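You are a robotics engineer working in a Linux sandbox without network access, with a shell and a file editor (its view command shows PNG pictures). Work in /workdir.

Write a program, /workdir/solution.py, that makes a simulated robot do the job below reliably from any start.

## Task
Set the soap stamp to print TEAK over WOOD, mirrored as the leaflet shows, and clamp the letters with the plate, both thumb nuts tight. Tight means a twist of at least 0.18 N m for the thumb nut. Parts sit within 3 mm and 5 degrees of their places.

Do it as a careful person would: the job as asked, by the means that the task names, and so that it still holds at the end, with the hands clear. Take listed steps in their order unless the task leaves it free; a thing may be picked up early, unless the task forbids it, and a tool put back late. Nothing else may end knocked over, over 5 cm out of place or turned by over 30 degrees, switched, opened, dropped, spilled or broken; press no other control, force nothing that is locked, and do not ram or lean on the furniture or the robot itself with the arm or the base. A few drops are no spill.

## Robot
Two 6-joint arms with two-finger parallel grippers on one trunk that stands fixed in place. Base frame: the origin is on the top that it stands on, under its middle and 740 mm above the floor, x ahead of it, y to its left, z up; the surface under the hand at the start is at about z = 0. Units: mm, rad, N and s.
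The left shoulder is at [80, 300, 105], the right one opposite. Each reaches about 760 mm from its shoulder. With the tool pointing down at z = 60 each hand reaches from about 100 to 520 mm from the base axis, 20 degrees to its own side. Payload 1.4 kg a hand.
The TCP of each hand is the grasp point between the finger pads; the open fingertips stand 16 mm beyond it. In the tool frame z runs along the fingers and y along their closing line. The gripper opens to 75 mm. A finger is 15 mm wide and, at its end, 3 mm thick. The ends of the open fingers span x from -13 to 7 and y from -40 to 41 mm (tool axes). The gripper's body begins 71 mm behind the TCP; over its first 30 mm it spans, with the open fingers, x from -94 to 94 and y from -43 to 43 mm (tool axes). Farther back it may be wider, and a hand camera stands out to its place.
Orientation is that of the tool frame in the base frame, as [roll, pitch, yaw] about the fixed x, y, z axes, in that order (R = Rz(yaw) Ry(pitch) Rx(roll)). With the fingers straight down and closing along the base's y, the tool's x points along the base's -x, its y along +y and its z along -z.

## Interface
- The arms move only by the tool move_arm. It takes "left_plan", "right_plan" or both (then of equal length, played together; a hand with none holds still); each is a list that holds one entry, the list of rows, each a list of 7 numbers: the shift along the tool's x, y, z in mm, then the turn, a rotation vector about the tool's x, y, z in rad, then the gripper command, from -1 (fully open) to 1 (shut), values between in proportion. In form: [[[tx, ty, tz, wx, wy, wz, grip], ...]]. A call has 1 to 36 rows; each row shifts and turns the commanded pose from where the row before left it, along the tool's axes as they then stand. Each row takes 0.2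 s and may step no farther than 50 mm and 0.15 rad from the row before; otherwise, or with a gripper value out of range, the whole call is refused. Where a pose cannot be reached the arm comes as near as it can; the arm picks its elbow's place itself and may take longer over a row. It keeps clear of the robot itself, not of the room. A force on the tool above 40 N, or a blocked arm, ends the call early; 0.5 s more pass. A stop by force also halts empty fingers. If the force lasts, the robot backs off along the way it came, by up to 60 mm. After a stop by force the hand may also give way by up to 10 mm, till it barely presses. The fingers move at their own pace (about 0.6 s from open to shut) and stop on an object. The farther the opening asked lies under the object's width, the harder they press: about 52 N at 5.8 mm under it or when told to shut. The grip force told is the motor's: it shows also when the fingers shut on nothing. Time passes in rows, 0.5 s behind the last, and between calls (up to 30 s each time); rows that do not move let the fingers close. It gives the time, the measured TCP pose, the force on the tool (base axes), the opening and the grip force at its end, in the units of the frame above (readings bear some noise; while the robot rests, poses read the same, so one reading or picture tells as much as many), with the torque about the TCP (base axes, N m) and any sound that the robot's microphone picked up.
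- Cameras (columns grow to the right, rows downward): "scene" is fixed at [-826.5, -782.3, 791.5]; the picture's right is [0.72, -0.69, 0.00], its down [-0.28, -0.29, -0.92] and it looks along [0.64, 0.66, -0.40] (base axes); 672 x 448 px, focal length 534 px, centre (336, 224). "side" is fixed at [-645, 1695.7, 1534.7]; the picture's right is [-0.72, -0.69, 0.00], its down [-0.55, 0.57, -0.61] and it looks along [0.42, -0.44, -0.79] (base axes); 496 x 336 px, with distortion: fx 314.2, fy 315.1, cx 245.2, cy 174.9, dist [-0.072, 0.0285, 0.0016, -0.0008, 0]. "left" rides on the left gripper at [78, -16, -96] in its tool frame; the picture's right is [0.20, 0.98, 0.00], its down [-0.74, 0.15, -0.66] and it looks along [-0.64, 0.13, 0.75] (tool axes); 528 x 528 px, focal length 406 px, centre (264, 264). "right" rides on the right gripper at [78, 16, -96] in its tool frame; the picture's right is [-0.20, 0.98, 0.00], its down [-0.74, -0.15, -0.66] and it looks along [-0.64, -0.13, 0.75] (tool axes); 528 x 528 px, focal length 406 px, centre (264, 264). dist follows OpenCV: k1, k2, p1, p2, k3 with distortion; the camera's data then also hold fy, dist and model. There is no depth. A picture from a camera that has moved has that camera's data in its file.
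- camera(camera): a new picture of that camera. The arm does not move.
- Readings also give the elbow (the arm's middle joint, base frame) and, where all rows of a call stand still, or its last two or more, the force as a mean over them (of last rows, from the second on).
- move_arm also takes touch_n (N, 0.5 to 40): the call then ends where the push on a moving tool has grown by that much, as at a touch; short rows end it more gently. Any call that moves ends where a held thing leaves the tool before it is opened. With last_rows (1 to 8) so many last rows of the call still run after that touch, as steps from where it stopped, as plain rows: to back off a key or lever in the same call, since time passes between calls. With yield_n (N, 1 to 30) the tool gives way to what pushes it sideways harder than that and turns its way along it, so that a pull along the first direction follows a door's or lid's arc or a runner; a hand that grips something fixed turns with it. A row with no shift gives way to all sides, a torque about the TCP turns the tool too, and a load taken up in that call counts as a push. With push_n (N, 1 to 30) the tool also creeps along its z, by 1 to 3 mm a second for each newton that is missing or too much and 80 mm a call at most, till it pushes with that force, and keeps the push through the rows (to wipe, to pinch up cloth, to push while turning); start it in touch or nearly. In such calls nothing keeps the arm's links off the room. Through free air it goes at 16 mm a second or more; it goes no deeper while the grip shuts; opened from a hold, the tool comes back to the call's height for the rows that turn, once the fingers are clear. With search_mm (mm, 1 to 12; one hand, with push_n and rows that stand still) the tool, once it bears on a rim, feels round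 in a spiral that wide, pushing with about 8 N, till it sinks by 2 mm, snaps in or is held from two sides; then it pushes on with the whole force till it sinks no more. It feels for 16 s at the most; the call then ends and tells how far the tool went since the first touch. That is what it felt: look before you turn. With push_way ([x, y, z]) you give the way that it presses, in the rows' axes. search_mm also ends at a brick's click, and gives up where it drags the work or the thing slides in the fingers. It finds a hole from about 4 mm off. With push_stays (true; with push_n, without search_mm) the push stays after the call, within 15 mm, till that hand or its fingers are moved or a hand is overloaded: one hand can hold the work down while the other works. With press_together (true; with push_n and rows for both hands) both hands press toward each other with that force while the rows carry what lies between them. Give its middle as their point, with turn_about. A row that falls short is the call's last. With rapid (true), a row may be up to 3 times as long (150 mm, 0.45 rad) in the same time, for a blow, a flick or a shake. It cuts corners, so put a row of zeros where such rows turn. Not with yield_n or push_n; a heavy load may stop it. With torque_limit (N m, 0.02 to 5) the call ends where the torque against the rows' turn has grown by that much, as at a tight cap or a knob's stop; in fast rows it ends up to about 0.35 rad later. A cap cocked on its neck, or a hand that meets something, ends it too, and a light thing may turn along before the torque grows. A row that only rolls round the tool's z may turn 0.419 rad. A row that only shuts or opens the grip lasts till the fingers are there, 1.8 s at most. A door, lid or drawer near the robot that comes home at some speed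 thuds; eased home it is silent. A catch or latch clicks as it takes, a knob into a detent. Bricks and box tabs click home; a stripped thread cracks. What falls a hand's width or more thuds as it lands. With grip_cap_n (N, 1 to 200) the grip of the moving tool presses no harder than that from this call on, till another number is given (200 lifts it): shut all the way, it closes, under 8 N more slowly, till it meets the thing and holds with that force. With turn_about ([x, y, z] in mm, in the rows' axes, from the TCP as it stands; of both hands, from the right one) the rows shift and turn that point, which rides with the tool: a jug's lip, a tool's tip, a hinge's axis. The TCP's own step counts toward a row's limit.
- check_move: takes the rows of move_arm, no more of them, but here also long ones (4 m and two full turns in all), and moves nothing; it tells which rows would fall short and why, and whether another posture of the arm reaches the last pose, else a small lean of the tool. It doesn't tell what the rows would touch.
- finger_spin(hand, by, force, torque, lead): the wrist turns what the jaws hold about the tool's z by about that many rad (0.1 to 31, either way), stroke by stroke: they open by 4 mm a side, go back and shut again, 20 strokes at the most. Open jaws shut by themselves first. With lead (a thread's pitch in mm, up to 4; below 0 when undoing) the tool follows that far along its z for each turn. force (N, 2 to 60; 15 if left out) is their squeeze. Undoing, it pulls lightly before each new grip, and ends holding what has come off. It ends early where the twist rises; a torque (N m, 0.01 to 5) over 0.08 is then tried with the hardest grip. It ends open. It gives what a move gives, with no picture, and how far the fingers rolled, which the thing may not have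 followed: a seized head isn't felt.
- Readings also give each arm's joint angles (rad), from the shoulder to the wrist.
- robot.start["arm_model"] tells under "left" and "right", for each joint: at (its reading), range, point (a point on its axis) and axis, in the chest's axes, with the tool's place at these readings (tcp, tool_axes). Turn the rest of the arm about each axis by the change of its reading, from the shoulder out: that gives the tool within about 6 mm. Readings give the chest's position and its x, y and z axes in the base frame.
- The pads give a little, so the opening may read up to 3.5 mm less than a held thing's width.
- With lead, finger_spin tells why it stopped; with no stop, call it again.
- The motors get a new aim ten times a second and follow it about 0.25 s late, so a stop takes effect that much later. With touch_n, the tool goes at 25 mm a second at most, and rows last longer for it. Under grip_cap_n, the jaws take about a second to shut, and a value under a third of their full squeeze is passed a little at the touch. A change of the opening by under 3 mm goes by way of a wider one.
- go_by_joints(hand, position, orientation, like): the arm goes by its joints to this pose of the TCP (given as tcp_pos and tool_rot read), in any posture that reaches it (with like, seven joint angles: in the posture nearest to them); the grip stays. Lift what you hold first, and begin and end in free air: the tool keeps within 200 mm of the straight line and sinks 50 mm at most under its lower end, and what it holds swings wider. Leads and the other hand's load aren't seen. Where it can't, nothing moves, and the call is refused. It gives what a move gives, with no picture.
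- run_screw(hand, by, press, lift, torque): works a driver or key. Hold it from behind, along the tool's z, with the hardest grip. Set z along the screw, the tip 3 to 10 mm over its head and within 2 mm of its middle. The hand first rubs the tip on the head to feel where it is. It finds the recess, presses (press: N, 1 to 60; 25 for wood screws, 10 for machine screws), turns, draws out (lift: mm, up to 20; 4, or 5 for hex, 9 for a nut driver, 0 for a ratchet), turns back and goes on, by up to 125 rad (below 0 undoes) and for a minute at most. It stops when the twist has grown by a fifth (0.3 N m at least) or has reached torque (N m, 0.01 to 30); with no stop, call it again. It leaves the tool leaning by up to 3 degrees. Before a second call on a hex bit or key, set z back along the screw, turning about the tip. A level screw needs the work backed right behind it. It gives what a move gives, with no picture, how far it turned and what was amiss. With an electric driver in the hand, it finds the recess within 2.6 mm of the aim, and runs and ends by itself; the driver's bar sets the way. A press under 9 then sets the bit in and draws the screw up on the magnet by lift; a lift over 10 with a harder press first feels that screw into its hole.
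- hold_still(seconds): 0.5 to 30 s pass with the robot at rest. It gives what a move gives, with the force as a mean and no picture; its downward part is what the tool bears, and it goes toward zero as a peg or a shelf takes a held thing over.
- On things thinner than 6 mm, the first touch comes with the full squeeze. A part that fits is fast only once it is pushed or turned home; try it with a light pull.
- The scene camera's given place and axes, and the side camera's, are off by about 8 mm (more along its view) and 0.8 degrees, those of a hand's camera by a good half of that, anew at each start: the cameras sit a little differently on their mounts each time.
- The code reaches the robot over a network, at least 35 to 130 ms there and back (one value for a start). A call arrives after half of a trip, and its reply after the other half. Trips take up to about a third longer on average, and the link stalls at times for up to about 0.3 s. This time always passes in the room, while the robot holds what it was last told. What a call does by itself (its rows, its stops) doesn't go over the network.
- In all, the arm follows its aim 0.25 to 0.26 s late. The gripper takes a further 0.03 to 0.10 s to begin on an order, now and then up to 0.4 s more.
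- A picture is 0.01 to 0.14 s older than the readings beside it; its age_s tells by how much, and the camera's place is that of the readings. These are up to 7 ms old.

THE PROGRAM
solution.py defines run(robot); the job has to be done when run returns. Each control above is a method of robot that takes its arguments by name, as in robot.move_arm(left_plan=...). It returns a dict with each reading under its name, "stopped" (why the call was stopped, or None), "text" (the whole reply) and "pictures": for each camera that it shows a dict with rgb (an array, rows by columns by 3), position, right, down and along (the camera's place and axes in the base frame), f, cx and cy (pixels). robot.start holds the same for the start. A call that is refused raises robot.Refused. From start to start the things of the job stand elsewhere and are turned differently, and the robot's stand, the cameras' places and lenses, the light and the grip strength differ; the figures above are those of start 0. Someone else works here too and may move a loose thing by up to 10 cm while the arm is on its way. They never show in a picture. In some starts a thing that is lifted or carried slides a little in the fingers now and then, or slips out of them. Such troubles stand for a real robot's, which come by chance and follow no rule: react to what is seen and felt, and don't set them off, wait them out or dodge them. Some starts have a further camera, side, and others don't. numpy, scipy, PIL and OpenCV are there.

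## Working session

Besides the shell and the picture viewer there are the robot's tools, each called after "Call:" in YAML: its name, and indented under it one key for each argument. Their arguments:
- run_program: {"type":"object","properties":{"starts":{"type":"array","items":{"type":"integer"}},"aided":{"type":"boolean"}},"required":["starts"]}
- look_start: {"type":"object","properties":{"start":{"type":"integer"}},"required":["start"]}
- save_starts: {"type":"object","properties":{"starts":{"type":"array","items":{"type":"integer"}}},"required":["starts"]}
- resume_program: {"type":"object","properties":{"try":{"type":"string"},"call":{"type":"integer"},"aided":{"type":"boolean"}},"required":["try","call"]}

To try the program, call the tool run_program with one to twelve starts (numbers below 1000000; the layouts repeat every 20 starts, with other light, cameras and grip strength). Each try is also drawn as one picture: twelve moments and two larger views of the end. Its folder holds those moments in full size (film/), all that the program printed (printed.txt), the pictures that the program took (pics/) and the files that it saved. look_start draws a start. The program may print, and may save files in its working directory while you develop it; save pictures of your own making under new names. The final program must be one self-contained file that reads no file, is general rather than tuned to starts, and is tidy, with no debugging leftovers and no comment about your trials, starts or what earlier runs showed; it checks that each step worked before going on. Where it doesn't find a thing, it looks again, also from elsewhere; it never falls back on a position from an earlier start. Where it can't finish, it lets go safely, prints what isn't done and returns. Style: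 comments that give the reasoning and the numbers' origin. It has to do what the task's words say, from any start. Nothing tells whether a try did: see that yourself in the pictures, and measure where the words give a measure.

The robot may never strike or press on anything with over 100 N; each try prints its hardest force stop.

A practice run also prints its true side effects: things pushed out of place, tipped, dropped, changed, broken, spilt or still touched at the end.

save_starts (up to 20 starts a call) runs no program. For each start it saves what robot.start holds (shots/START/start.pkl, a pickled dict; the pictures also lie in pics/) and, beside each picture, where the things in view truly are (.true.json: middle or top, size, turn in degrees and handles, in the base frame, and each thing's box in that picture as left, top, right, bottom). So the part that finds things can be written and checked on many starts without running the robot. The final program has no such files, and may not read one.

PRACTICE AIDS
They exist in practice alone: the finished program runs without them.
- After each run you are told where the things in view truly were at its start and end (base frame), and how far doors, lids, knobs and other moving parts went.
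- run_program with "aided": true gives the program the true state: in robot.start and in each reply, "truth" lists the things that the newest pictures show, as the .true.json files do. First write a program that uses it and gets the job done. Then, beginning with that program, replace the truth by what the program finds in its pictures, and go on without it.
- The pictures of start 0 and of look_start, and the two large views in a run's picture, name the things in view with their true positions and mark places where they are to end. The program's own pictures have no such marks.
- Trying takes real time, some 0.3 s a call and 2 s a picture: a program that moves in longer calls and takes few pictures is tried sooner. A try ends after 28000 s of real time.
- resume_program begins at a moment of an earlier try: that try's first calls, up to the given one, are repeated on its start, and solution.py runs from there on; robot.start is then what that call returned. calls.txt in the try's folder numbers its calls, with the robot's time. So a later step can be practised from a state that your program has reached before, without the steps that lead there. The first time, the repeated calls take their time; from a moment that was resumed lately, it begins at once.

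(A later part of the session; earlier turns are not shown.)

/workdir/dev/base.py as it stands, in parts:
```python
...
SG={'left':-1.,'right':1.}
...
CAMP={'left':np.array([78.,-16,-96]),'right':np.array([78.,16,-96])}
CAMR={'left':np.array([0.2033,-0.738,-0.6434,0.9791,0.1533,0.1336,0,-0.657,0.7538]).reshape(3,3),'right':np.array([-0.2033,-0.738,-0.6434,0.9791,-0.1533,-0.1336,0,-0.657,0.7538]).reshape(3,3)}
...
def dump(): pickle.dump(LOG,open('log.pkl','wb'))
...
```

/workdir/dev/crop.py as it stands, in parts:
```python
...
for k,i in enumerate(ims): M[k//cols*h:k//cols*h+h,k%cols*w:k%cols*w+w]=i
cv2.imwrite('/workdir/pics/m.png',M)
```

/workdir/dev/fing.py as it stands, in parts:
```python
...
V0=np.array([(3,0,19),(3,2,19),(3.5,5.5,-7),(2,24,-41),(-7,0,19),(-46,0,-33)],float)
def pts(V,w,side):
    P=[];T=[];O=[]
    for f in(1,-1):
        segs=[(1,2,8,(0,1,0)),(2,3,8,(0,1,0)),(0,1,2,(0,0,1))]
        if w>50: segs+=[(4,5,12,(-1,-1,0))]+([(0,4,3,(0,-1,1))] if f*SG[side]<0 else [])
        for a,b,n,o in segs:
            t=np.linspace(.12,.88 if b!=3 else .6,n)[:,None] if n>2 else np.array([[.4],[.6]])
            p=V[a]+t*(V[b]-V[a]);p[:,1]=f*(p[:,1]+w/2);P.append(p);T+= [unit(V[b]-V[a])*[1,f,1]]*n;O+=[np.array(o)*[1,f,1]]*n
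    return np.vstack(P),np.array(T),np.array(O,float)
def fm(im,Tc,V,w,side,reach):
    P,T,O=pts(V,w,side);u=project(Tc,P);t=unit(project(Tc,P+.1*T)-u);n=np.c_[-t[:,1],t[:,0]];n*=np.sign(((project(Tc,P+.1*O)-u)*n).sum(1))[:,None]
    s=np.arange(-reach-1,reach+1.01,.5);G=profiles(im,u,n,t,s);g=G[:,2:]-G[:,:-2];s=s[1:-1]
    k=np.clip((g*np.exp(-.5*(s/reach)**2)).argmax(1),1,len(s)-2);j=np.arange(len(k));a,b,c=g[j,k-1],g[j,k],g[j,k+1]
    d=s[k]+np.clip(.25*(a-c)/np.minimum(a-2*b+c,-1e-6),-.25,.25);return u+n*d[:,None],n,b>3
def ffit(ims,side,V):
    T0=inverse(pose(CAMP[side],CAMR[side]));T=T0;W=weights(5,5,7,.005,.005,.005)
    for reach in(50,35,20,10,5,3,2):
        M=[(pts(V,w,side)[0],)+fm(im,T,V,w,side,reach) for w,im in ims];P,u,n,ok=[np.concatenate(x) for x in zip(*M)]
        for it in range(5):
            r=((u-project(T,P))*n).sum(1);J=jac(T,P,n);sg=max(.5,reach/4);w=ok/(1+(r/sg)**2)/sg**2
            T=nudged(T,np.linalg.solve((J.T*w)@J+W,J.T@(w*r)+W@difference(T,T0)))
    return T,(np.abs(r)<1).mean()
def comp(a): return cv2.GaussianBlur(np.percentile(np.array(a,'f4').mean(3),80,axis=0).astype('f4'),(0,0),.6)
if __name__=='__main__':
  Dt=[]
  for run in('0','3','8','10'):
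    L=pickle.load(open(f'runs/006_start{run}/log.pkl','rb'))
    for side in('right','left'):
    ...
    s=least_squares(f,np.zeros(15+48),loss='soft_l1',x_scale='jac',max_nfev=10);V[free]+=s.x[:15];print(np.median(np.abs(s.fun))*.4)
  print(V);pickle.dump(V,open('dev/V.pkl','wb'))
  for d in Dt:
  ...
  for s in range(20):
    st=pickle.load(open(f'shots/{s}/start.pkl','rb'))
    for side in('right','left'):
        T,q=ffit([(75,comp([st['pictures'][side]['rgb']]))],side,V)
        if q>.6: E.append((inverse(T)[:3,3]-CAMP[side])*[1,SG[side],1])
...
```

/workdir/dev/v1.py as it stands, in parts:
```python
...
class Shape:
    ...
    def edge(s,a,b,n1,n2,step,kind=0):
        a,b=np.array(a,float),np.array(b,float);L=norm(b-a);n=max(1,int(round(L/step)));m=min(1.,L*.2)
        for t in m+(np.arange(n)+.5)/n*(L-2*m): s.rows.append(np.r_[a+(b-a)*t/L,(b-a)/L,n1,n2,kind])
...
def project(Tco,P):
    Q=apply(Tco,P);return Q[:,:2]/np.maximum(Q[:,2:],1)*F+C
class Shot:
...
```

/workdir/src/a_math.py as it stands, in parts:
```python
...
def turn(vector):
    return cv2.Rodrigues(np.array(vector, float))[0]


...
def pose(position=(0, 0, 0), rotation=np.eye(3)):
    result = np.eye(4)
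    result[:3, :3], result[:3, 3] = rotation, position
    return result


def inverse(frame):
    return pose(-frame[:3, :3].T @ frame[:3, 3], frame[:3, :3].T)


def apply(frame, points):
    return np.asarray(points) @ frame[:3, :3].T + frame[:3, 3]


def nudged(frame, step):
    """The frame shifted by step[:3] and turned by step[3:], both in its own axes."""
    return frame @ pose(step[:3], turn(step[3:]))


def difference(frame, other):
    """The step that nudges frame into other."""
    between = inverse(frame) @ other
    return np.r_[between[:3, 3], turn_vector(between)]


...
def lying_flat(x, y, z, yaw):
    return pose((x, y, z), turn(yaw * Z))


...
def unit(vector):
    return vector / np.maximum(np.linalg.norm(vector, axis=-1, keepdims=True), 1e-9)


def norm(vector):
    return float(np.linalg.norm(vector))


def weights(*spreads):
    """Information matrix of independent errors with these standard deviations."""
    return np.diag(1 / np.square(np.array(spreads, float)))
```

```bash
cd /workdir; cat > dev/fing2.py <<'E'
import re
src=open('dev/fing.py').read().split("if __name__")[0]
src=src.replace("def pts(V,w,side):","def pts(VV,w,side):").replace("        segs=[","        V=VV[int(f*SG[side]<0)]\n        segs=[")
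exec(src)
V1=pickle.load(open('dev/V.pkl','rb'))+[2.5,0,-4];V1=np.array([V1,V1])
Dt=[]
for run in('0','3','8','10'):
    L=pickle.load(open(f'runs/006_start{run}/log.pkl','rb'))
    for side in('right','left'):
        Dt.append([side,[(w,comp([l['cam']['rgb'] for l in L if l['side']==side and abs(l['w']-w)<1 and l['tag'] not in('step','rep')])) for w in(75,0)],None])
        if run=='0':
            E=[np.r_[(inverse(pose(l['p'],l['R']))@Shot(l,np.ones(3)).T)[:3].ravel()] for l in L if l['side']==side];print(np.round(np.mean(E,0),4).tolist(),np.std(E,0)[3::4],max(l['w'] for l in L))
V=V1.copy();free=np.ones((2,6,3),bool);free[:,[0,4,5],1]=False;free[:,0,2]=False;nf=free.sum()
for it in range(4):
    for d in Dt: d[2],q=ffit(d[1],d[0],V)
    M=[[fm(im,d[2],V,w,d[0],4 if it<1 else 3) for w,im in d[1]] for d in Dt]
    def f(x):
        Vx=V.copy();Vx[free]+=x[:nf];out=[(Vx-V1)[free]/1.5]
        for k,d in enumerate(Dt):
            T=nudged(d[2],x[nf+6*k:nf+6+6*k])
            for (w,im),(u,n,ok) in zip(d[1],M[k]): out.append((((u-project(T,pts(Vx,w,d[0])[0]))*n).sum(1)*ok)/.4)
            out.append(difference(pose(CAMP[d[0]],CAMR[d[0]]),inverse(T))/[3,3,6,.002,.002,.002])
        return np.concatenate(out)
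    s=least_squares(f,np.zeros(nf+48),loss='soft_l1',x_scale='jac',max_nfev=10);V[free]+=s.x[:nf];print(np.median(np.abs(s.fun))*.4)
print(np.round(V,1).tolist())
for d in Dt:
    T,q=ffit(d[1][:1],d[0],V);e=difference(pose(CAMP[d[0]],CAMR[d[0]]),inverse(T));print(d[0],'%.2f'%q,e[:3],np.degrees(e[3:]))
E=[]
for s in range(20):
    st=pickle.load(open(f'shots/{s}/start.pkl','rb'))
    for side in('right','left'):
        T,q=ffit([(75,comp([st['pictures'][side]['rgb']]))],side,V)
        E.append(np.r_[(inverse(T)[:3,3]-CAMP[side])*[1,SG[side],1],q])
E=np.array(E);print(len(E),E.mean(0),E.std(0),E[:,3].min())
E
python3 dev/fing2.py
```

```text
[-0.2031, -0.7381, -0.6434, 78.5254, 0.9792, -0.1532, -0.1334, 16.0513, -0.0001, -0.6571, 0.7538, -96.1489] [0.37 0.34 0.17] 74.9
[0.2026, -0.7386, -0.6429, 78.2374, 0.9793, 0.1524, 0.1335, -16.4238, -0.0006, -0.6566, 0.7542, -96.3275] [0.35 0.28 0.17] 74.9
0.09648925447664652
0.09221635561186477
0.0926234509601899
0.09166068352448742
[[[5.1, 0.0, 16.0], [6.5, 1.8, 13.9], [6.5, 6.6, -13.1], [6.6, 19.9, -45.1], [-15.5, 0.0, 14.3], [-41.9, 0.0, -37.6]], [[5.0, 0.0, 16.0], [7.4, 1.3, 13.2], [7.5, 5.9, -13.7], [8.0, 18.7, -45.5], [-8.7, 0.0, 13.2], [-45.0, 0.0, -36.8]]]
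right 0.98 [3.96 2.46 7.8 ] [-0.14  0.09 -0.59]
left 0.98 [-0.87 -0.77  6.47] [-0.15 -0.22 -0.33]
right 0.98 [ 3.55 -3.4  -5.42] [-0.03  0.06  0.32]
left 1.00 [ 1.08  3.83 -8.41] [-0.27  0.66  0.16]
right 0.98 [ 2.52 -5.52 -5.  ] [0.1  0.05 0.14]
left 0.98 [1.43 2.83 1.11] [ 0.1  -0.01 -0.01]
right 0.98 [ 2.94 -1.2  -5.83] [ 0.55  0.14 -0.1 ]
left 0.98 [ 2.83  0.93 -3.33] [0.49 0.34 0.23]
40 [ 0.79  0.97 -0.97  0.96] [4.22 3.08 3.78 0.04] 0.8095238095238095
```

```bash
cd /workdir; cat > src/b_shapes.py <<'E'
# ----------------------------------------------------------------------------------------------
# The parts. All sizes were measured in hand-camera pictures.
# The holder's frame lies in the middle of its top face: x to the reader's right, y towards the
# leaflet. A block's frame lies in the middle of its sole, y towards the top of its letter. The
# frames of the plate and of a nut lie in the middle of the underside.
# ----------------------------------------------------------------------------------------------

BOARD_TOP, BOARD_SIZE, BOARD_Y = 9.0, (850.0, 300.0), -30.0
HOLDER_TOP, HOLDER_SIZE = 24.2, (184.0, 72.0, 15.2)
POCKET_SIZE, POCKET_DEPTH, PITCH, ROW_Y = (15.8, 20.8), 6.0, 18.0, 17.0
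STUD_X, STUD_TOP = 74.0, 15.0
BODY, BODY_TOP, FOOT, FOOT_TOP, LETTER_TOP = 15.0, 32.5, 20.0, 6.5, 34.5
PLATE_SIZE, WINDOW_SIZE, HOLE = (180.0, 58.0, 5.0), (71.8, 16.6), 7.3
RESTS_X, RESTS_Y, RESTS_TOP = 54.0, -115.0, 19.0
NUT_RADIUS, NUT_HEIGHT, BORE = 14.0, 16.0, 6.0
LEAFLET_Y, LEAFLET_WIDTH, LEAFLET_HEIGHT, LEAFLET_LEAN = 138.0, 420.0, 265.0, 25 * DEG

# Mirrored, each word runs from right to left, and the first word lies in the far row. This is
# also the order of the leaflet's steps.
SLOTS = [(letter, (1.5 - place) * PITCH, row * ROW_Y)
         for word, row in (("TEAK", 1), ("WOOD", -1)) for place, letter in enumerate(word)]

OUTLINE, RIM, FLUSH = range(3)      # kinds of edge: convex, round an opening, seen only as a fold


def rectangle(x, y, width, depth):
    return [(x + i * width / 2, y + j * depth / 2) for i, j in ((-1, -1), (1, -1), (1, 1), (-1, 1))]


def polygon(x, y, radius, corners):
    angles = np.arange(corners) * 2 * np.pi / corners
    return np.c_[x + radius * np.cos(angles), y + radius * np.sin(angles)]


class Shape:
    """A part made of upright prisms, with points along its edges for matching it to pictures."""

    def __init__(self, colour, prisms, openings=(), step=2.0):
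        self.colour = colour
        self.solids = [np.array([(*corner, z) for z in (low, high) for corner in outline])
                       for outline, low, high in prisms]
        self.planes = [np.unique(ConvexHull(solid).equations.round(5), axis=0)
                       for solid in self.solids]
        self.corners = np.vstack(self.solids)
        self.middle = (self.corners.min(0) + self.corners.max(0)) / 2
        rows = []
        for outline, low, high in prisms:
            rows += self._ring(outline, high, Z, OUTLINE, step) + self._ring(outline, low, -Z, OUTLINE, step)
            normals = self._normals(outline)
            for i, corner in enumerate(outline):
                rows += self._line((*corner, low), (*corner, high), normals[i - 1], normals[i], OUTLINE, step)
        for outline, z in openings:
            rows += self._ring(outline, z, Z, RIM, step)
        self.edges = np.array(rows)
        # Where one prism stands on another, the edges between them are no part of the outline.
        below = self.edges[:, :3] + 0.2 * self.edges[:, 6:9] - 0.2 * self.edges[:, 9:12]
        self.edges = self.edges[~self.contains(below) | (self.edges[:, 12] == RIM)]

    @staticmethod
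    def _normals(outline):
        along = unit(np.roll(outline, -1, 0) - np.array(outline))
        return np.c_[along[:, 1], -along[:, 0], np.zeros(len(along))]

    def _ring(self, outline, z, face, kind, step):
        walls = self._normals(outline) * (-1 if kind == RIM else 1)
        return [row for i, wall in enumerate(walls) for row in self._line(
            (*outline[i], z), (*outline[(i + 1) % len(walls)], z), face, wall, kind, step)]

    @staticmethod
    def _line(start, end, face, other_face, kind, step):
        """Rows of point, direction, the normals of both faces and kind; none right at a corner."""
        start, end = np.array(start, float), np.array(end, float)
        length = norm(end - start)
        count, spare = max(1, round(length / step)), min(0.6, 0.2 * length)
        places = spare + (np.arange(count) + 0.5) / count * (length - 2 * spare)
        return [np.r_[start + unit(end - start) * place, unit(end - start), face, other_face, kind]
                for place in places]

    def contains(self, points):
        return np.any([(points @ p[:, :3].T + p[:, 3] < 0).all(1) for p in self.planes], axis=0)

    def meets(self, eye, points, beyond=False):
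        """Whether the rays from the eye enter the part before these points (or at all)."""
        hit = np.zeros(len(points), bool)
        for planes in self.planes:
            start = planes[:, :3] @ eye + planes[:, 3] + 0.05
            rate = (points - eye) @ planes[:, :3].T
            crossing = -start / np.where(np.abs(rate) < 1e-9, 1e-9, rate)
            enters = np.where(rate < 0, crossing, 0).max(1)
            leaves = np.where(rate >= 0, crossing, np.inf).min(1)
            hit |= (enters < leaves) & (beyond | (enters < 0.997))
        return hit


def holder_shape():
    length, depth, height = HOLDER_SIZE
    studs = [(polygon(side * STUD_X, 0, 2.9, 8), 0, STUD_TOP - 1) for side in (-1, 1)]
    shape = Shape("blue", [(rectangle(0, 0, length, depth), -height, 0)],
                  [(rectangle(x, y, *POCKET_SIZE), 0) for _, x, y in SLOTS], step=3.5)
    # Wooden stops hide the middle of each side up to 8.5 mm under the top face.
    edges = shape.edges
    behind_stop = (edges[:, 8] < -0.5) & ((np.abs(edges[:, 0]) < 54) | (np.abs(edges[:, 1]) < 23))
    edges[behind_stop, :3] += 0.5 * edges[behind_stop, 9:12] + (height - 8.5) * Z
    return shape


def plate_shape():
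    length, depth, height = PLATE_SIZE
    openings = [(outline, height) for side in (-1, 1) for outline in (
        rectangle(0, side * ROW_Y, *WINDOW_SIZE), polygon(side * STUD_X, 0, HOLE / 2, 12))]
    return Shape("steel", [(rectangle(0, 0, length, depth), 0, height)], openings, step=3.0)


HOLDER = holder_shape()
PLATE = plate_shape()
BLOCK = Shape("brass", [(rectangle(0, 0, BODY, FOOT), 0, FOOT_TOP),
                        (rectangle(0, 0, BODY, BODY), FOOT_TOP, BODY_TOP)], step=1.6)
NUT = Shape("red", [(polygon(0, 0, NUT_RADIUS, 12), 0, NUT_HEIGHT)],
            [(polygon(0, 0, BORE / 2, 12), NUT_HEIGHT)], step=2.4)


E
cat > src/c_vision.py <<'E'
# ----------------------------------------------------------------------------------------------
# Pictures
# ----------------------------------------------------------------------------------------------

# The left hand is the mirror image of the right one.
HANDED = {"left": -1, "right": 1}
MOUNT = {side: pose((78.3, 16.2 * sign, -96.2), Rotation.from_matrix(
    [[-0.2029 * sign, -0.7384, -0.6432], [0.9792, -0.1528 * sign, -0.1335 * sign],
     [0.0, -0.6569, 0.7540]]).as_matrix()) for side, sign in HANDED.items()}
FULL_OPENING = 75.0

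# The outline of a finger as the hand's camera sees it, as (tool x, outwards from the pad, tool z):
# tip, outside of the tip, knee, root, and both ends of the pad's far edge. First the finger on
# the camera's side, then the other.
FINGER_OUTLINES = np.array([
    [(5.1, 0, 16), (6.5, 1.8, 13.9), (6.5, 6.6, -13.1), (6.6, 19.9, -45.1), (-15.5, 0, 14.3), (-41.9, 0, -37.6)],
    [(5.0, 0, 16), (7.4, 1.3, 13.2), (7.5, 5.9, -13.7), (8.0, 18.7, -45.5), (-8.7, 0, 13.2), (-45.0, 0, -36.8)]])
# Cross-sections of a finger: tool z, far edge, near edge, thickness.
FINGER_SECTIONS = np.array([(16, -7, 5.5, 1.5), (13, -9.5, 7, 2.2), (-13, -28, 7, 6.6),
                            (-45, -51, 7.5, 20), (-71, -69, 7.5, 22)])


def finger_corners(opening, sign, sections):
    return np.array([(x, sign * (opening / 2 + outwards), z) for z, far, near, thick in sections
                     for x in (far, near) for outwards in (0, thick)])


class Shot:
    """One picture of a hand camera, with where that camera stood."""

    def __init__(self, picture, side, opening, white):
        self.side, self.opening = side, opening
        self.focal = picture["f"]
        self.centre = np.array([picture["cx"], picture["cy"]]) - 0.5     # pixels count from 0
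        axes = np.array([picture["right"], picture["down"], picture["along"]]).T
        self.reading = pose(picture["position"], Rotation.from_matrix(axes).as_matrix())
        self.camera = self.reading              # in the base frame; calibration improves on it
        self.hand = inverse(MOUNT[side])        # the tool's frame in the camera's
        self.raw = np.asarray(picture["rgb"])
        self.size = np.array(self.raw.shape[1::-1])
        self.balance(white)

    def balance(self, white):
        """Takes out the colour cast. The materials are told apart by hue, as shadows are deep."""
        self.rgb = cv2.GaussianBlur(self.raw * np.float32(white.mean() / white), (0, 0), 0.6)

    def channel(self, colour, rgb=None):
        red, green, blue = np.moveaxis(self.rgb if rgb is None else rgb, -1, 0)
        excess = {"blue": lambda: blue - red,
                  "red": lambda: red - np.maximum(green, blue),
                  "steel": lambda: red + blue - 2 * green,
                  # Wood is as yellow as brass, but redder.
                  "brass": lambda: np.minimum(red, green) - blue - 0.5 * np.maximum(red - green, 0)}
        return excess[colour]() / (red + green + blue + 15)

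    def project(self, frame, points):
        """Pixels of points that are given in a frame, itself given in the camera's."""
        seen = apply(frame, points)
        return seen[..., :2] / np.maximum(seen[..., 2:], 1) * self.focal + self.centre

    def seen_from_here(self, frame):
        return inverse(self.camera) @ frame

    def pixel_of(self, point):
        return self.project(inverse(self.camera), point)

    def point_at(self, pixels, height):
        """Where the rays through these pixels come down to that height."""
        flat = (np.asarray(pixels, float) - self.centre) / self.focal
        rays = np.concatenate([flat, np.ones_like(flat[..., :1])], -1) @ self.camera[:3, :3].T
        return self.camera[:3, 3] + rays * (height - self.camera[2, 3]) / np.minimum(rays[..., 2:], -1e-3)

    def paint(self, mask, frame, solids, value=1, corner=(0, 0)):
        for solid in solids:
            if apply(frame, solid)[:, 2].min() > 5:
                pixels = np.round((self.project(frame, solid) - corner) * 16).astype(np.int32)
                cv2.fillConvexPoly(mask, cv2.convexHull(pixels), value, shift=4)
        return mask

    def blank(self):
        return np.zeros(self.raw.shape[:2], np.uint8)

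    def finger_mask(self):
        solids = [finger_corners(self.opening, sign, FINGER_SECTIONS[i:i + 2])
                  for sign in (-1, 1) for i in range(len(FINGER_SECTIONS) - 1)]
        return self.paint(self.blank(), self.hand, solids)

    def open_view(self, things=()):
        """Pixels that neither the hand nor these things (frame in the camera's, shape) cover."""
        mask = self.finger_mask()
        self.paint(mask, self.hand, [np.array(list(itertools.product((-50, 9), (-70, 70), (-56, -110))), float)])
        for frame, shape in things:
            self.paint(mask, frame, shape.solids)
        mask[:2] = mask[-2:] = mask[:, :2] = mask[:, -2:] = 1
        return cv2.dilate(mask, np.ones((5, 5), np.uint8)) == 0

    def look_up(self, mask, pixels):
        column, row = np.clip(np.round(pixels), 0, self.size - 1).astype(int).T
        return mask[row, column]

    def across(self, pixels, normals, offsets):
        """Colours along each normal, averaged over a little of the edge."""
        along = np.c_[normals[:, 1], -normals[:, 0]]
        total = 0
        for aside in (-1.2, 0, 1.2):
            at = np.float32((pixels + aside * along)[:, None] + offsets[:, None] * normals[:, None])
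            total = total + cv2.remap(self.rgb, at[..., 0], at[..., 1], cv2.INTER_LINEAR,
                                      borderMode=cv2.BORDER_REPLICATE)
        return total / 3

    def normals(self, frame, points, directions, outwards):
        pixels = self.project(frame, points)
        along = unit(self.project(frame, points + 0.1 * directions) - pixels)
        normals = np.c_[-along[:, 1], along[:, 0]]
        leaving = ((self.project(frame, points + 0.1 * outwards) - pixels) * normals).sum(1)
        return pixels, normals * np.where(leaving < 0, -1, 1)[:, None]


def strongest(evidence, sharpness, offsets, reach):
    """For each row, the offset of the best peak of evidence, set finely by the peak of sharpness."""
    peaks = np.zeros(evidence.shape, bool)
    peaks[:, 2:-2] = (evidence[:, 2:-2] >= evidence[:, 1:-3]) & (evidence[:, 2:-2] > evidence[:, 3:-1])
    worth = np.where(peaks & (evidence > 1), np.sqrt(np.abs(evidence)), 0) * np.exp(-0.5 * (offsets / reach) ** 2)
    close = np.abs(np.arange(len(offsets)) - worth.argmax(1)[:, None]) <= 2
    best = np.clip(np.where(close, sharpness, -np.inf).argmax(1), 1, len(offsets) - 2)
    before, at, after = (sharpness[np.arange(len(best)), best + i] for i in (-1, 0, 1))
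    fine = np.clip(0.25 * (before - after) / np.minimum(before - 2 * at + after, -1e-6), -0.25, 0.25)
    return offsets[best] + fine, worth.max(1) > 0


def match_edges(shot, shape, frame, view, reach, folds):
    """Finds the shape's visible edges within reach pixels of where the frame puts them."""
    points, directions, face, other, kind = np.split(shape.edges, [3, 6, 9, 12], axis=1)
    eye = inverse(frame)[:3, 3]
    facing, other_facing = ((unit(eye - points) * normal).sum(1) for normal in (face, other))
    rim = kind[:, 0] == RIM
    outline = (facing * other_facing < 0) & (~rim | (facing > 0) & (shape.colour != "blue"))
    fold = (facing > 0.06) & (other_facing > 0.06)
    outwards = np.where(outline[:, None], face + other, other)
    if len(shape.solids) > 1:       # an outline in front of the part itself has no change of hue
        on_itself = outline & shape.meets(eye, points + 0.4 * outwards, beyond=True)
        hidden = shape.meets(eye, points)
        outline, fold = outline & ~on_itself & ~hidden, fold & ~hidden
    wanted = (outline & (folds | ~rim) | fold & folds) & shot.look_up(view, shot.project(frame, points))
    if wanted.sum() < 8:
        return None
    points, outline, rim = points[wanted], outline[wanted, None], rim[wanted, None]
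    pixels, normals = shot.normals(frame, points, directions[wanted], outwards[wanted])
    offsets = np.arange(-reach - 2, reach + 2.01, 0.5)
    colours = shot.across(pixels, normals, offsets)
    hue = shot.channel(shape.colour, colours)
    change = colours[:, 2:] - colours[:, :-2]
    brightness = colours.mean(2)[:, 1:-1] + 12
    # The wall of an opening is darker than the face round it. 1 is what stands out of the grain.
    sharpness = np.where(rim, -change.mean(2), np.linalg.norm(change, axis=2) / np.sqrt(3))
    evidence = np.where(outline & ~rim, (hue[:, :-2] - hue[:, 2:]) / 0.02, sharpness / brightness / 0.04)
    found_at, found = strongest(evidence, sharpness, offsets[1:-1], reach)
    return points[found], (pixels + normals * found_at[:, None])[found], normals[found], len(points)


class Fit:
    """A frame in the camera's frame, with how well the picture bears it out."""

    def __init__(self, frame, information, matched, expected):
        self.frame, self.information, self.matched = frame, information, matched
        self.share = matched / max(expected, 1)


def align(shot, matcher, frame, guess, trust, stages):
    """Moves the frame till its edges lie on those that the matcher finds, drawn towards the guess."""
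    for reach, folds in stages:
        matches = matcher(frame, reach, folds)
        if matches is None or len(matches[0]) < 6:
            return Fit(guess, np.zeros((6, 6)), 0, 1)
        points, pixels, normals, expected = matches
        spread = max(0.5, reach / 4)
        for _ in range(3):
            misses = ((pixels - shot.project(frame, points)) * normals).sum(1)
            seen = apply(frame, points)
            slope = np.c_[normals, -(normals * seen[:, :2]).sum(1) / seen[:, 2]] * shot.focal / seen[:, 2:]
            slope = slope @ frame[:3, :3]
            slopes = np.c_[slope, np.cross(points, slope)]
            # Neighbours on an edge err alike, so each counts for a quarter; outliers for less.
            weight = 0.25 / (spread ** 2 + misses ** 2)
            information = (slopes.T * weight) @ slopes
            frame = nudged(frame, np.linalg.solve(
                information + trust, slopes.T @ (weight * misses) + trust @ difference(frame, guess)))
    return Fit(frame, information, int((np.abs(misses) < 0.9).sum()), expected)


def fit_shape(shot, shape, guess, trust, reach, view=None, restarts=0):
    """Fits a shape from a guess that is within about reach pixels; poor fits are tried anew."""
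    view = shot.open_view() if view is None else view

    def matcher(frame, within, folds):
        return match_edges(shot, shape, frame, view, within, folds)

    coarse = [(r, False) for r in (35, 25, 14, 8, 5) if r <= reach]
    fine = [(3, True), (2, True), (2, True)]
    best = align(shot, matcher, guess, guess, trust, coarse + [(4, True)] * (reach >= 4) + fine)
    scatter = np.linalg.cholesky(np.linalg.inv(trust + weights(2, 2, 1.5, *[1.5 / np.ptp(shape.corners)] * 3)))
    dice = np.random.default_rng(0)
    for _ in range(restarts):
        if best.share > 0.85:
            break
        again = align(shot, matcher, nudged(best.frame, scatter @ dice.normal(size=6)), guess, trust,
                      [(7, True), (5, True)] + fine)
        best = again if again.matched > best.matched else best
    return best


def fit_fingers(shots):
    """The tool's frame in the camera's, from the outline of the open fingers in these shots."""
    first = shots[0]
    rows = []
    for outline, sign in zip(FINGER_OUTLINES, HANDED[first.side] * np.array([1, -1])):
        corners = (outline + (0, first.opening / 2, 0)) * (1, sign, 1)
        lines = [(0, 1, 2, Z), (1, 2, 8, Y), (2, 3, 8, Y), (4, 5, 12, -X - Y)]
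        for start, end, count, outwards in lines + [(0, 4, 3, Z - Y)] * int(sign != HANDED[first.side]):
            along = corners[end] - corners[start]
            for share in (np.arange(count) + 1) / (count + 1) * (0.65 if end == 3 else 1):
                rows.append(np.r_[corners[start] + share * along, unit(along), outwards * (1, sign, 1)])
    points, directions, outwards = np.split(np.array(rows), 3, axis=1)

    def matcher(frame, reach, _):
        # The fingers are darker than the ground, and they alone stand still from shot to shot.
        pixels, normals = first.normals(frame, points, directions, outwards)
        offsets = np.arange(-reach - 2, reach + 2.01, 0.5)
        grey = np.percentile([shot.across(pixels, normals, offsets).mean(2) for shot in shots], 70, axis=0)
        rise = grey[:, 2:] - grey[:, :-2]
        found_at, found = strongest(rise / 3, rise, offsets[1:-1], reach)
        return points[found], (pixels + normals * found_at[:, None])[found], normals[found], len(points)

    # The mount is off by about 5 mm but only 0.3 degrees an axis.
    guess = inverse(MOUNT[first.side])
    return align(first, matcher, guess, guess, weights(6, 6, 8, 0.002, 0.002, 0.002),
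                 [(reach, False) for reach in (50, 35, 20, 10, 5, 3, 2)])


E
cat > dev/lib.py <<'E'
import glob,pickle,time,sys
for _f in sorted(glob.glob('/workdir/src/[a-z]_*.py')): exec(compile(open(_f).read(),_f,'exec'))
np.set_printoptions(precision=2,suppress=True,linewidth=170)
def big(shot,k=2): return cv2.resize(np.clip(shot.rgb[:,:,::-1],0,255).astype('u1'),None,fx=k,fy=k,interpolation=cv2.INTER_CUBIC)
def overlay(im,shot,shape,frame,k=2,view=None,r=14):
    m=match_edges(shot,shape,frame,shot.open_view() if view is None else view,2,True)
    if m is None: return im
    u=shot.project(frame,m[0]);res=((m[1]-u)*m[2]).sum(1)
    for p,e in zip(u,res): cv2.circle(im,tuple(np.round(((p+.5)*k-.5)*16).astype(int)),r,(0,255,0) if abs(e)<.9 else (0,0,255),-1,cv2.LINE_AA,4)
    return im
def cropat(im,u,h,k): return cv2.getRectSubPix(im,(h*k,h*k),(float((u[0]+.5)*k),float((u[1]+.5)*k)))[::-1,::-1].copy()
def mont(ims,cols,path='/workdir/pics/m.png'):
    h,w=ims[0].shape[:2];M=np.zeros((-(-len(ims)//cols)*h,cols*w,3),'u1')
    for k,i in enumerate(ims): M[k//cols*h:k//cols*h+h,k%cols*w:k%cols*w+w]=i if i.ndim==3 else i[...,None]
    cv2.imwrite(path,M)
def label(im,t): cv2.putText(im,t,(2,12),0,.4,(0,255,255),1);return im
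E
cat > src/d_kin.py <<'E'
# ----------------------------------------------------------------------------------------------
# The arms' geometry, from robot.start["arm_model"] taken back to zero angles
# ----------------------------------------------------------------------------------------------

BASE = {side: np.array([60.0, -300.0 * sign, 105.0]) for side, sign in HANDED.items()}
SHOULDER, UPPER_ARM, FOREARM, WRIST_DROP = 20.0, 264.0, np.array([245.0, 0, 60.0]), 74.0
WRIST_TO_TCP = np.array([44.0, 0, 166.3])
LOWEST = np.array([-2.583, -1.536, 0.035, -1.536, 0.035, -2.059])
HIGHEST = np.array([3.019, 2.059, 3.054, 1.536, 3.107, 2.059])
DOWN = np.diag([-1.0, 1.0, -1.0])       # fingers down, the camera looking along the base's x


def forward(side, joints):
    sign = HANDED[side]
    swing, shoulder, elbow, bend, lean, roll = joints
    pitch = turn((shoulder + elbow + bend - np.pi) * Y)
    wrist = (SHOULDER * X + turn(shoulder * Y) @ (UPPER_ARM * Z)
             + turn((shoulder + elbow - np.pi / 2) * Y) @ FOREARM - pitch @ (WRIST_DROP * Z))
    tool = pitch @ turn(-sign * (lean - np.pi / 2) * X) @ turn(-sign * roll * Z) @ DOWN
    return pose(BASE[side], turn(sign * swing * Z)) @ pose(wrist + tool @ WRIST_TO_TCP, tool)


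def backward(side, tool):
    """Joint angles for a tool pose, or for an array of them; NaN where it is out of reach."""
    sign = HANDED[side]
    wrist = tool[..., :3, 3] - tool[..., :3, :3] @ WRIST_TO_TCP - BASE[side]
    swing = np.arctan2(wrist[..., 1], wrist[..., 0])
    axes = tool[..., :3, :3] @ DOWN
    cos, sin = np.cos(swing)[..., None], np.sin(swing)[..., None]
    ahead, across = cos * axes[..., 0, :] + sin * axes[..., 1, :], cos * axes[..., 1, :] - sin * axes[..., 0, :]
    pitch = np.arctan2(ahead[..., 2], axes[..., 2, 2])
    lean, roll = -np.arcsin(np.clip(across[..., 2], -1, 1)), np.arctan2(across[..., 0], across[..., 1])
    out = np.hypot(wrist[..., 0], wrist[..., 1]) - SHOULDER + WRIST_DROP * np.sin(pitch)
    up = wrist[..., 2] + WRIST_DROP * np.cos(pitch)
    span, forearm = np.hypot(out, up), norm(FOREARM)
    with np.errstate(invalid="ignore"):
        shoulder = np.arctan2(out, up) - np.arccos((UPPER_ARM ** 2 + span ** 2 - forearm ** 2) / (2 * UPPER_ARM * span))
        elbow = (np.arccos((span ** 2 - UPPER_ARM ** 2 - forearm ** 2) / (2 * UPPER_ARM * forearm))
                 + np.arctan2(FOREARM[2], FOREARM[0]))
    return np.stack([sign * swing, shoulder, elbow, pitch + np.pi - shoulder - elbow,
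                     np.pi / 2 - sign * lean, -sign * roll], -1)


E
cat > dev/prep.py <<'E'
exec(open('/workdir/dev/lib.py').read())
# calibrate dataset runs offline and store camera poses
def load(run):
    L=pickle.load(open(f'runs/006_start{run}/log.pkl','rb'));out=[]
    t=[t for t in L[0]['truth'] if t['name']=='type holder'][0];H=lying_flat(*t['centre'][:2],HOLDER_TOP,t['yaw']*DEG)
    for side in('right','left'):
        Ls=[l for l in L if l['side']==side and l['tag'] not in('step','rep')]
        S=[Shot(l['cam'],side,l['w'],np.ones(3)) for l in Ls];f=fit_fingers([s for s in S if s.opening>74][:4])
        for s in S: s.hand=f.frame
        white=np.median([s.raw[cv2.erode(s.finger_mask(),np.ones((9,9)))>0].mean(0) for s in S[:12]],0)
        fits=[]
        for s,l in zip(S,Ls):
            s.balance(white);s.truth=l['truth'];s.tag=l['tag'];s.camera=s.reading@inverse(MOUNT[side])@inverse(f.frame);s.q=backward(side,s.reading@inverse(MOUNT[side]))
            T0=s.seen_from_here(H);u=s.project(T0,np.zeros(3))
            if 0<T0[2,3]<380 and 0<u[0]<528 and 0<u[1]<400:
                r=fit_shape(s,HOLDER,T0,weights(12,12,8,.04,.04,.07),35,restarts=12)
                if r.share>.7 and r.matched>70: fits.append((s,r))
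        def cam(s,x): return nudged(forward(side,s.q+x[:6]),x[6:12])@inverse(f.frame)
        Ws=[np.linalg.cholesky(np.linalg.inv(np.linalg.inv(r.information+1e-6*np.eye(6))+np.diag([.5,.5,.5,.003,.003,.003])**2)).T for s,r in fits]
        res=lambda x:[difference(r.frame,inverse(cam(s,x))@H) for s,r in fits]
        sol=least_squares(lambda x:np.r_[np.concatenate([W@d for W,d in zip(Ws,res(x))]),x[:6]/.04,x[6:9]/1.5,x[9:]/.005],np.zeros(12),loss='soft_l1',x_scale='jac');r=np.array(res(sol.x))
        print(run,side,'%.2f'%f.share,white,len(fits),'rms',np.sqrt((r[:,:3]**2).mean(0)),np.sqrt((r[:,3:]**2).mean(0))/DEG,sol.x[:6]/DEG,sol.x[6:9],sol.x[9:]/DEG)
        for s in S: s.camera=cam(s,sol.x);s.holder=H;s.white=white;del s.rgb
        out+=S
    return out
pickle.dump({r:load(r) for r in('0','3','8','10')},open('dev/data.pkl','wb'))
E
time python3 dev/prep.py
```

```text
0 right 0.83 [34.55 32.54 29.5 ] 16 rms [0.65 0.64 1.06] [0.38 0.17 0.11] [-0.75 -0.07  0.92 -0.41 -1.52  0.88] [ 1.15  1.12 -2.78] [ 0.05 -0.31 -0.01]
0 left 0.90 [31.88 31.12 28.78] 16 rms [0.72 0.79 1.22] [0.27 0.17 0.11] [-0.08  1.02 -0.76  0.78  0.16 -2.76] [ 0.8  -0.61 -1.18] [ 0.44 -0.25  0.04]
3 right 0.94 [42.18 40.85 39.8 ] 16 rms [1.38 0.89 1.49] [0.19 0.25 0.17] [ 0.51  1.89 -1.99  1.72  1.07 -7.48] [ 0.95  0.11 -0.11] [-0.02 -0.18 -0.04]
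3 left 0.86 [37.97 36.37 35.4 ] 13 rms [1.25 1.65 2.66] [0.77 0.24 0.18] [ 1.08 -1.24  2.05 -4.07 -1.15 -0.59] [ 3.11 -0.2  -4.  ] [-0.71 -0.73  0.01]
8 right 0.97 [33.79 34.38 36.21] 16 rms [0.67 0.53 0.93] [0.41 0.2  0.17] [ 0.31  0.74 -0.45 -0.02  1.04 -0.42] [ 2.16  1.25 -3.73] [-0.05 -0.26 -0.03]
8 left 0.97 [38.42 38.15 38.03] 16 rms [1.19 0.59 0.97] [0.2  0.24 0.11] [-0.33  1.14 -0.91  0.94  0.23 -1.42] [ 1.22 -1.17 -3.05] [ 0.21 -0.17  0.05]
10 right 0.94 [31.02 32.79 36.96] 17 rms [0.8  0.64 1.31] [0.19 0.22 0.15] [-0.04  0.75 -0.87  1.35  0.04 -0.81] [ 1.86  0.49 -1.47] [-0.18  0.22 -0.03]
10 left 0.92 [25.16 25.94 25.4 ] 1 rms [2.85 3.36 2.61] [0.48 1.05 1.53] [ 1.48 -1.7   0.3  -1.77  4.15  4.04] [ 0.19 -0.7   0.14] [-0.15 -0.02 -0.01]
real	0m8.223s
user	0m7.637s
sys	0m0.684s
```

```bash
cd /workdir; ls; ls src dev runs; wc -l src/* dev/*.py; cat src/a_math.py src/b_shapes.py
```

```text
dev
pics
runs
shots
solution.py
src
start0
t.py
dev:
V.pkl
base.py
cal1.py
crop.py
data.pkl
e1.py
e2.py
e3.py
fing.py
fing2.py
fit0.py
hp.pkl
kin0.py
lib.py
ml.py
mont.py
poses5.pkl
prep.py
t.py
v1.py

runs:
002_start1
003_start0
004_start0
005_start0
006_start0
006_start10
006_start3
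006_start8

src:
a_math.py
b_shapes.py
c_vision.py
d_kin.py
   74 src/a_math.py
  121 src/b_shapes.py
  239 src/c_vision.py
   43 src/d_kin.py
   81 dev/base.py
   28 dev/cal1.py
   12 dev/crop.py
   16 dev/e1.py
   20 dev/e2.py
   30 dev/e3.py
   55 dev/fing.py
   34 dev/fing2.py
   60 dev/fit0.py
   18 dev/kin0.py
   16 dev/lib.py
   11 dev/ml.py
   16 dev/mont.py
   26 dev/prep.py
   19 dev/t.py
   92 dev/v1.py
 1011 total
import itertools

import cv2
import numpy as np
from scipy.optimize import least_squares
from scipy.spatial import ConvexHull
from scipy.spatial.transform import Rotation

DEG = np.pi / 180
X, Y, Z = np.eye(3)


# ----------------------------------------------------------------------------------------------
# Poses: 4 x 4 matrices, in mm and rad
# ----------------------------------------------------------------------------------------------

def turn(vector):
    return cv2.Rodrigues(np.array(vector, float))[0]


def turn_vector(matrix):
    return Rotation.from_matrix(matrix[:3, :3]).as_rotvec()


def pose(position=(0, 0, 0), rotation=np.eye(3)):
    result = np.eye(4)
    result[:3, :3], result[:3, 3] = rotation, position
    return result


def inverse(frame):
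    return pose(-frame[:3, :3].T @ frame[:3, 3], frame[:3, :3].T)


def apply(frame, points):
    return np.asarray(points) @ frame[:3, :3].T + frame[:3, 3]


def nudged(frame, step):
    """The frame shifted by step[:3] and turned by step[3:], both in its own axes."""
    return frame @ pose(step[:3], turn(step[3:]))


def difference(frame, other):
    """The step that nudges frame into other."""
    between = inverse(frame) @ other
    return np.r_[between[:3, 3], turn_vector(between)]


def shifted(frame, offset):
    return pose(frame[:3, 3] + offset, frame[:3, :3])


def lying_flat(x, y, z, yaw):
    return pose((x, y, z), turn(yaw * Z))


def yaw_of(frame):
    return np.arctan2(frame[1, 0], frame[0, 0])


def unit(vector):
    return vector / np.maximum(np.linalg.norm(vector, axis=-1, keepdims=True), 1e-9)


def norm(vector):
    return float(np.linalg.norm(vector))


def weights(*spreads):
    """Information matrix of independent errors with these standard deviations."""
    return np.diag(1 / np.square(np.array(spreads, float)))


# ----------------------------------------------------------------------------------------------
# The parts. All sizes were measured in hand-camera pictures.
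# The holder's frame lies in the middle of its top face: x to the reader's right, y towards the
# leaflet. A block's frame lies in the middle of its sole, y towards the top of its letter. The
# frames of the plate and of a nut lie in the middle of the underside.
# ----------------------------------------------------------------------------------------------

BOARD_TOP, BOARD_SIZE, BOARD_Y = 9.0, (850.0, 300.0), -30.0
HOLDER_TOP, HOLDER_SIZE = 24.2, (184.0, 72.0, 15.2)
POCKET_SIZE, POCKET_DEPTH, PITCH, ROW_Y = (15.8, 20.8), 6.0, 18.0, 17.0
STUD_X, STUD_TOP = 74.0, 15.0
BODY, BODY_TOP, FOOT, FOOT_TOP, LETTER_TOP = 15.0, 32.5, 20.0, 6.5, 34.5
PLATE_SIZE, WINDOW_SIZE, HOLE = (180.0, 58.0, 5.0), (71.8, 16.6), 7.3
RESTS_X, RESTS_Y, RESTS_TOP = 54.0, -115.0, 19.0
NUT_RADIUS, NUT_HEIGHT, BORE = 14.0, 16.0, 6.0
LEAFLET_Y, LEAFLET_WIDTH, LEAFLET_HEIGHT, LEAFLET_LEAN = 138.0, 420.0, 265.0, 25 * DEG

# Mirrored, each word runs from right to left, and the first word lies in the far row. This is
# also the order of the leaflet's steps.
SLOTS = [(letter, (1.5 - place) * PITCH, row * ROW_Y)
         for word, row in (("TEAK", 1), ("WOOD", -1)) for place, letter in enumerate(word)]

OUTLINE, RIM, FLUSH = range(3)      # kinds of edge: convex, round an opening, seen only as a fold


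def rectangle(x, y, width, depth):
    return [(x + i * width / 2, y + j * depth / 2) for i, j in ((-1, -1), (1, -1), (1, 1), (-1, 1))]


def polygon(x, y, radius, corners):
    angles = np.arange(corners) * 2 * np.pi / corners
    return np.c_[x + radius * np.cos(angles), y + radius * np.sin(angles)]


class Shape:
    """A part made of upright prisms, with points along its edges for matching it to pictures."""

    def __init__(self, colour, prisms, openings=(), step=2.0):
        self.colour = colour
        self.solids = [np.array([(*corner, z) for z in (low, high) for corner in outline])
                       for outline, low, high in prisms]
        self.planes = [np.unique(ConvexHull(solid).equations.round(5), axis=0)
                       for solid in self.solids]
        self.corners = np.vstack(self.solids)
        self.middle = (self.corners.min(0) + self.corners.max(0)) / 2
        rows = []
        for outline, low, high in prisms:
            rows += self._ring(outline, high, Z, OUTLINE, step) + self._ring(outline, low, -Z, OUTLINE, step)
            normals = self._normals(outline)
            for i, corner in enumerate(outline):
                rows += self._line((*corner, low), (*corner, high), normals[i - 1], normals[i], OUTLINE, step)
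        for outline, z in openings:
            rows += self._ring(outline, z, Z, RIM, step)
        self.edges = np.array(rows)
        # Where one prism stands on another, the edges between them are no part of the outline.
        below = self.edges[:, :3] + 0.2 * self.edges[:, 6:9] - 0.2 * self.edges[:, 9:12]
        self.edges = self.edges[~self.contains(below) | (self.edges[:, 12] == RIM)]

    @staticmethod
    def _normals(outline):
        along = unit(np.roll(outline, -1, 0) - np.array(outline))
        return np.c_[along[:, 1], -along[:, 0], np.zeros(len(along))]

    def _ring(self, outline, z, face, kind, step):
        walls = self._normals(outline) * (-1 if kind == RIM else 1)
        return [row for i, wall in enumerate(walls) for row in self._line(
            (*outline[i], z), (*outline[(i + 1) % len(walls)], z), face, wall, kind, step)]

    @staticmethod
    def _line(start, end, face, other_face, kind, step):
        """Rows of point, direction, the normals of both faces and kind; none right at a corner."""
        start, end = np.array(start, float), np.array(end, float)
        length = norm(end - start)
        count, spare = max(1, round(length / step)), min(0.6, 0.2 * length)
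        places = spare + (np.arange(count) + 0.5) / count * (length - 2 * spare)
        return [np.r_[start + unit(end - start) * place, unit(end - start), face, other_face, kind]
                for place in places]

    def contains(self, points):
        return np.any([(points @ p[:, :3].T + p[:, 3] < 0).all(1) for p in self.planes], axis=0)

    def meets(self, eye, points, beyond=False):
        """Whether the rays from the eye enter the part before these points (or at all)."""
        hit = np.zeros(len(points), bool)
        for planes in self.planes:
            start = planes[:, :3] @ eye + planes[:, 3] + 0.05
            rate = (points - eye) @ planes[:, :3].T
            crossing = -start / np.where(np.abs(rate) < 1e-9, 1e-9, rate)
            enters = np.where(rate < 0, crossing, 0).max(1)
            leaves = np.where(rate >= 0, crossing, np.inf).min(1)
            hit |= (enters < leaves) & (beyond | (enters < 0.997))
        return hit


def holder_shape():
    length, depth, height = HOLDER_SIZE
    studs = [(polygon(side * STUD_X, 0, 2.9, 8), 0, STUD_TOP - 1) for side in (-1, 1)]
    shape = Shape("blue", [(rectangle(0, 0, length, depth), -height, 0)],
                  [(rectangle(x, y, *POCKET_SIZE), 0) for _, x, y in SLOTS], step=3.5)
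    # Wooden stops hide the middle of each side up to 8.5 mm under the top face.
    edges = shape.edges
    behind_stop = (edges[:, 8] < -0.5) & ((np.abs(edges[:, 0]) < 54) | (np.abs(edges[:, 1]) < 23))
    edges[behind_stop, :3] += 0.5 * edges[behind_stop, 9:12] + (height - 8.5) * Z
    return shape


def plate_shape():
    length, depth, height = PLATE_SIZE
    openings = [(outline, height) for side in (-1, 1) for outline in (
        rectangle(0, side * ROW_Y, *WINDOW_SIZE), polygon(side * STUD_X, 0, HOLE / 2, 12))]
    return Shape("steel", [(rectangle(0, 0, length, depth), 0, height)], openings, step=3.0)


HOLDER = holder_shape()
PLATE = plate_shape()
BLOCK = Shape("brass", [(rectangle(0, 0, BODY, FOOT), 0, FOOT_TOP),
                        (rectangle(0, 0, BODY, BODY), FOOT_TOP, BODY_TOP)], step=1.6)
NUT = Shape("red", [(polygon(0, 0, NUT_RADIUS, 12), 0, NUT_HEIGHT)],
            [(polygon(0, 0, BORE / 2, 12), NUT_HEIGHT)], step=2.4)
```

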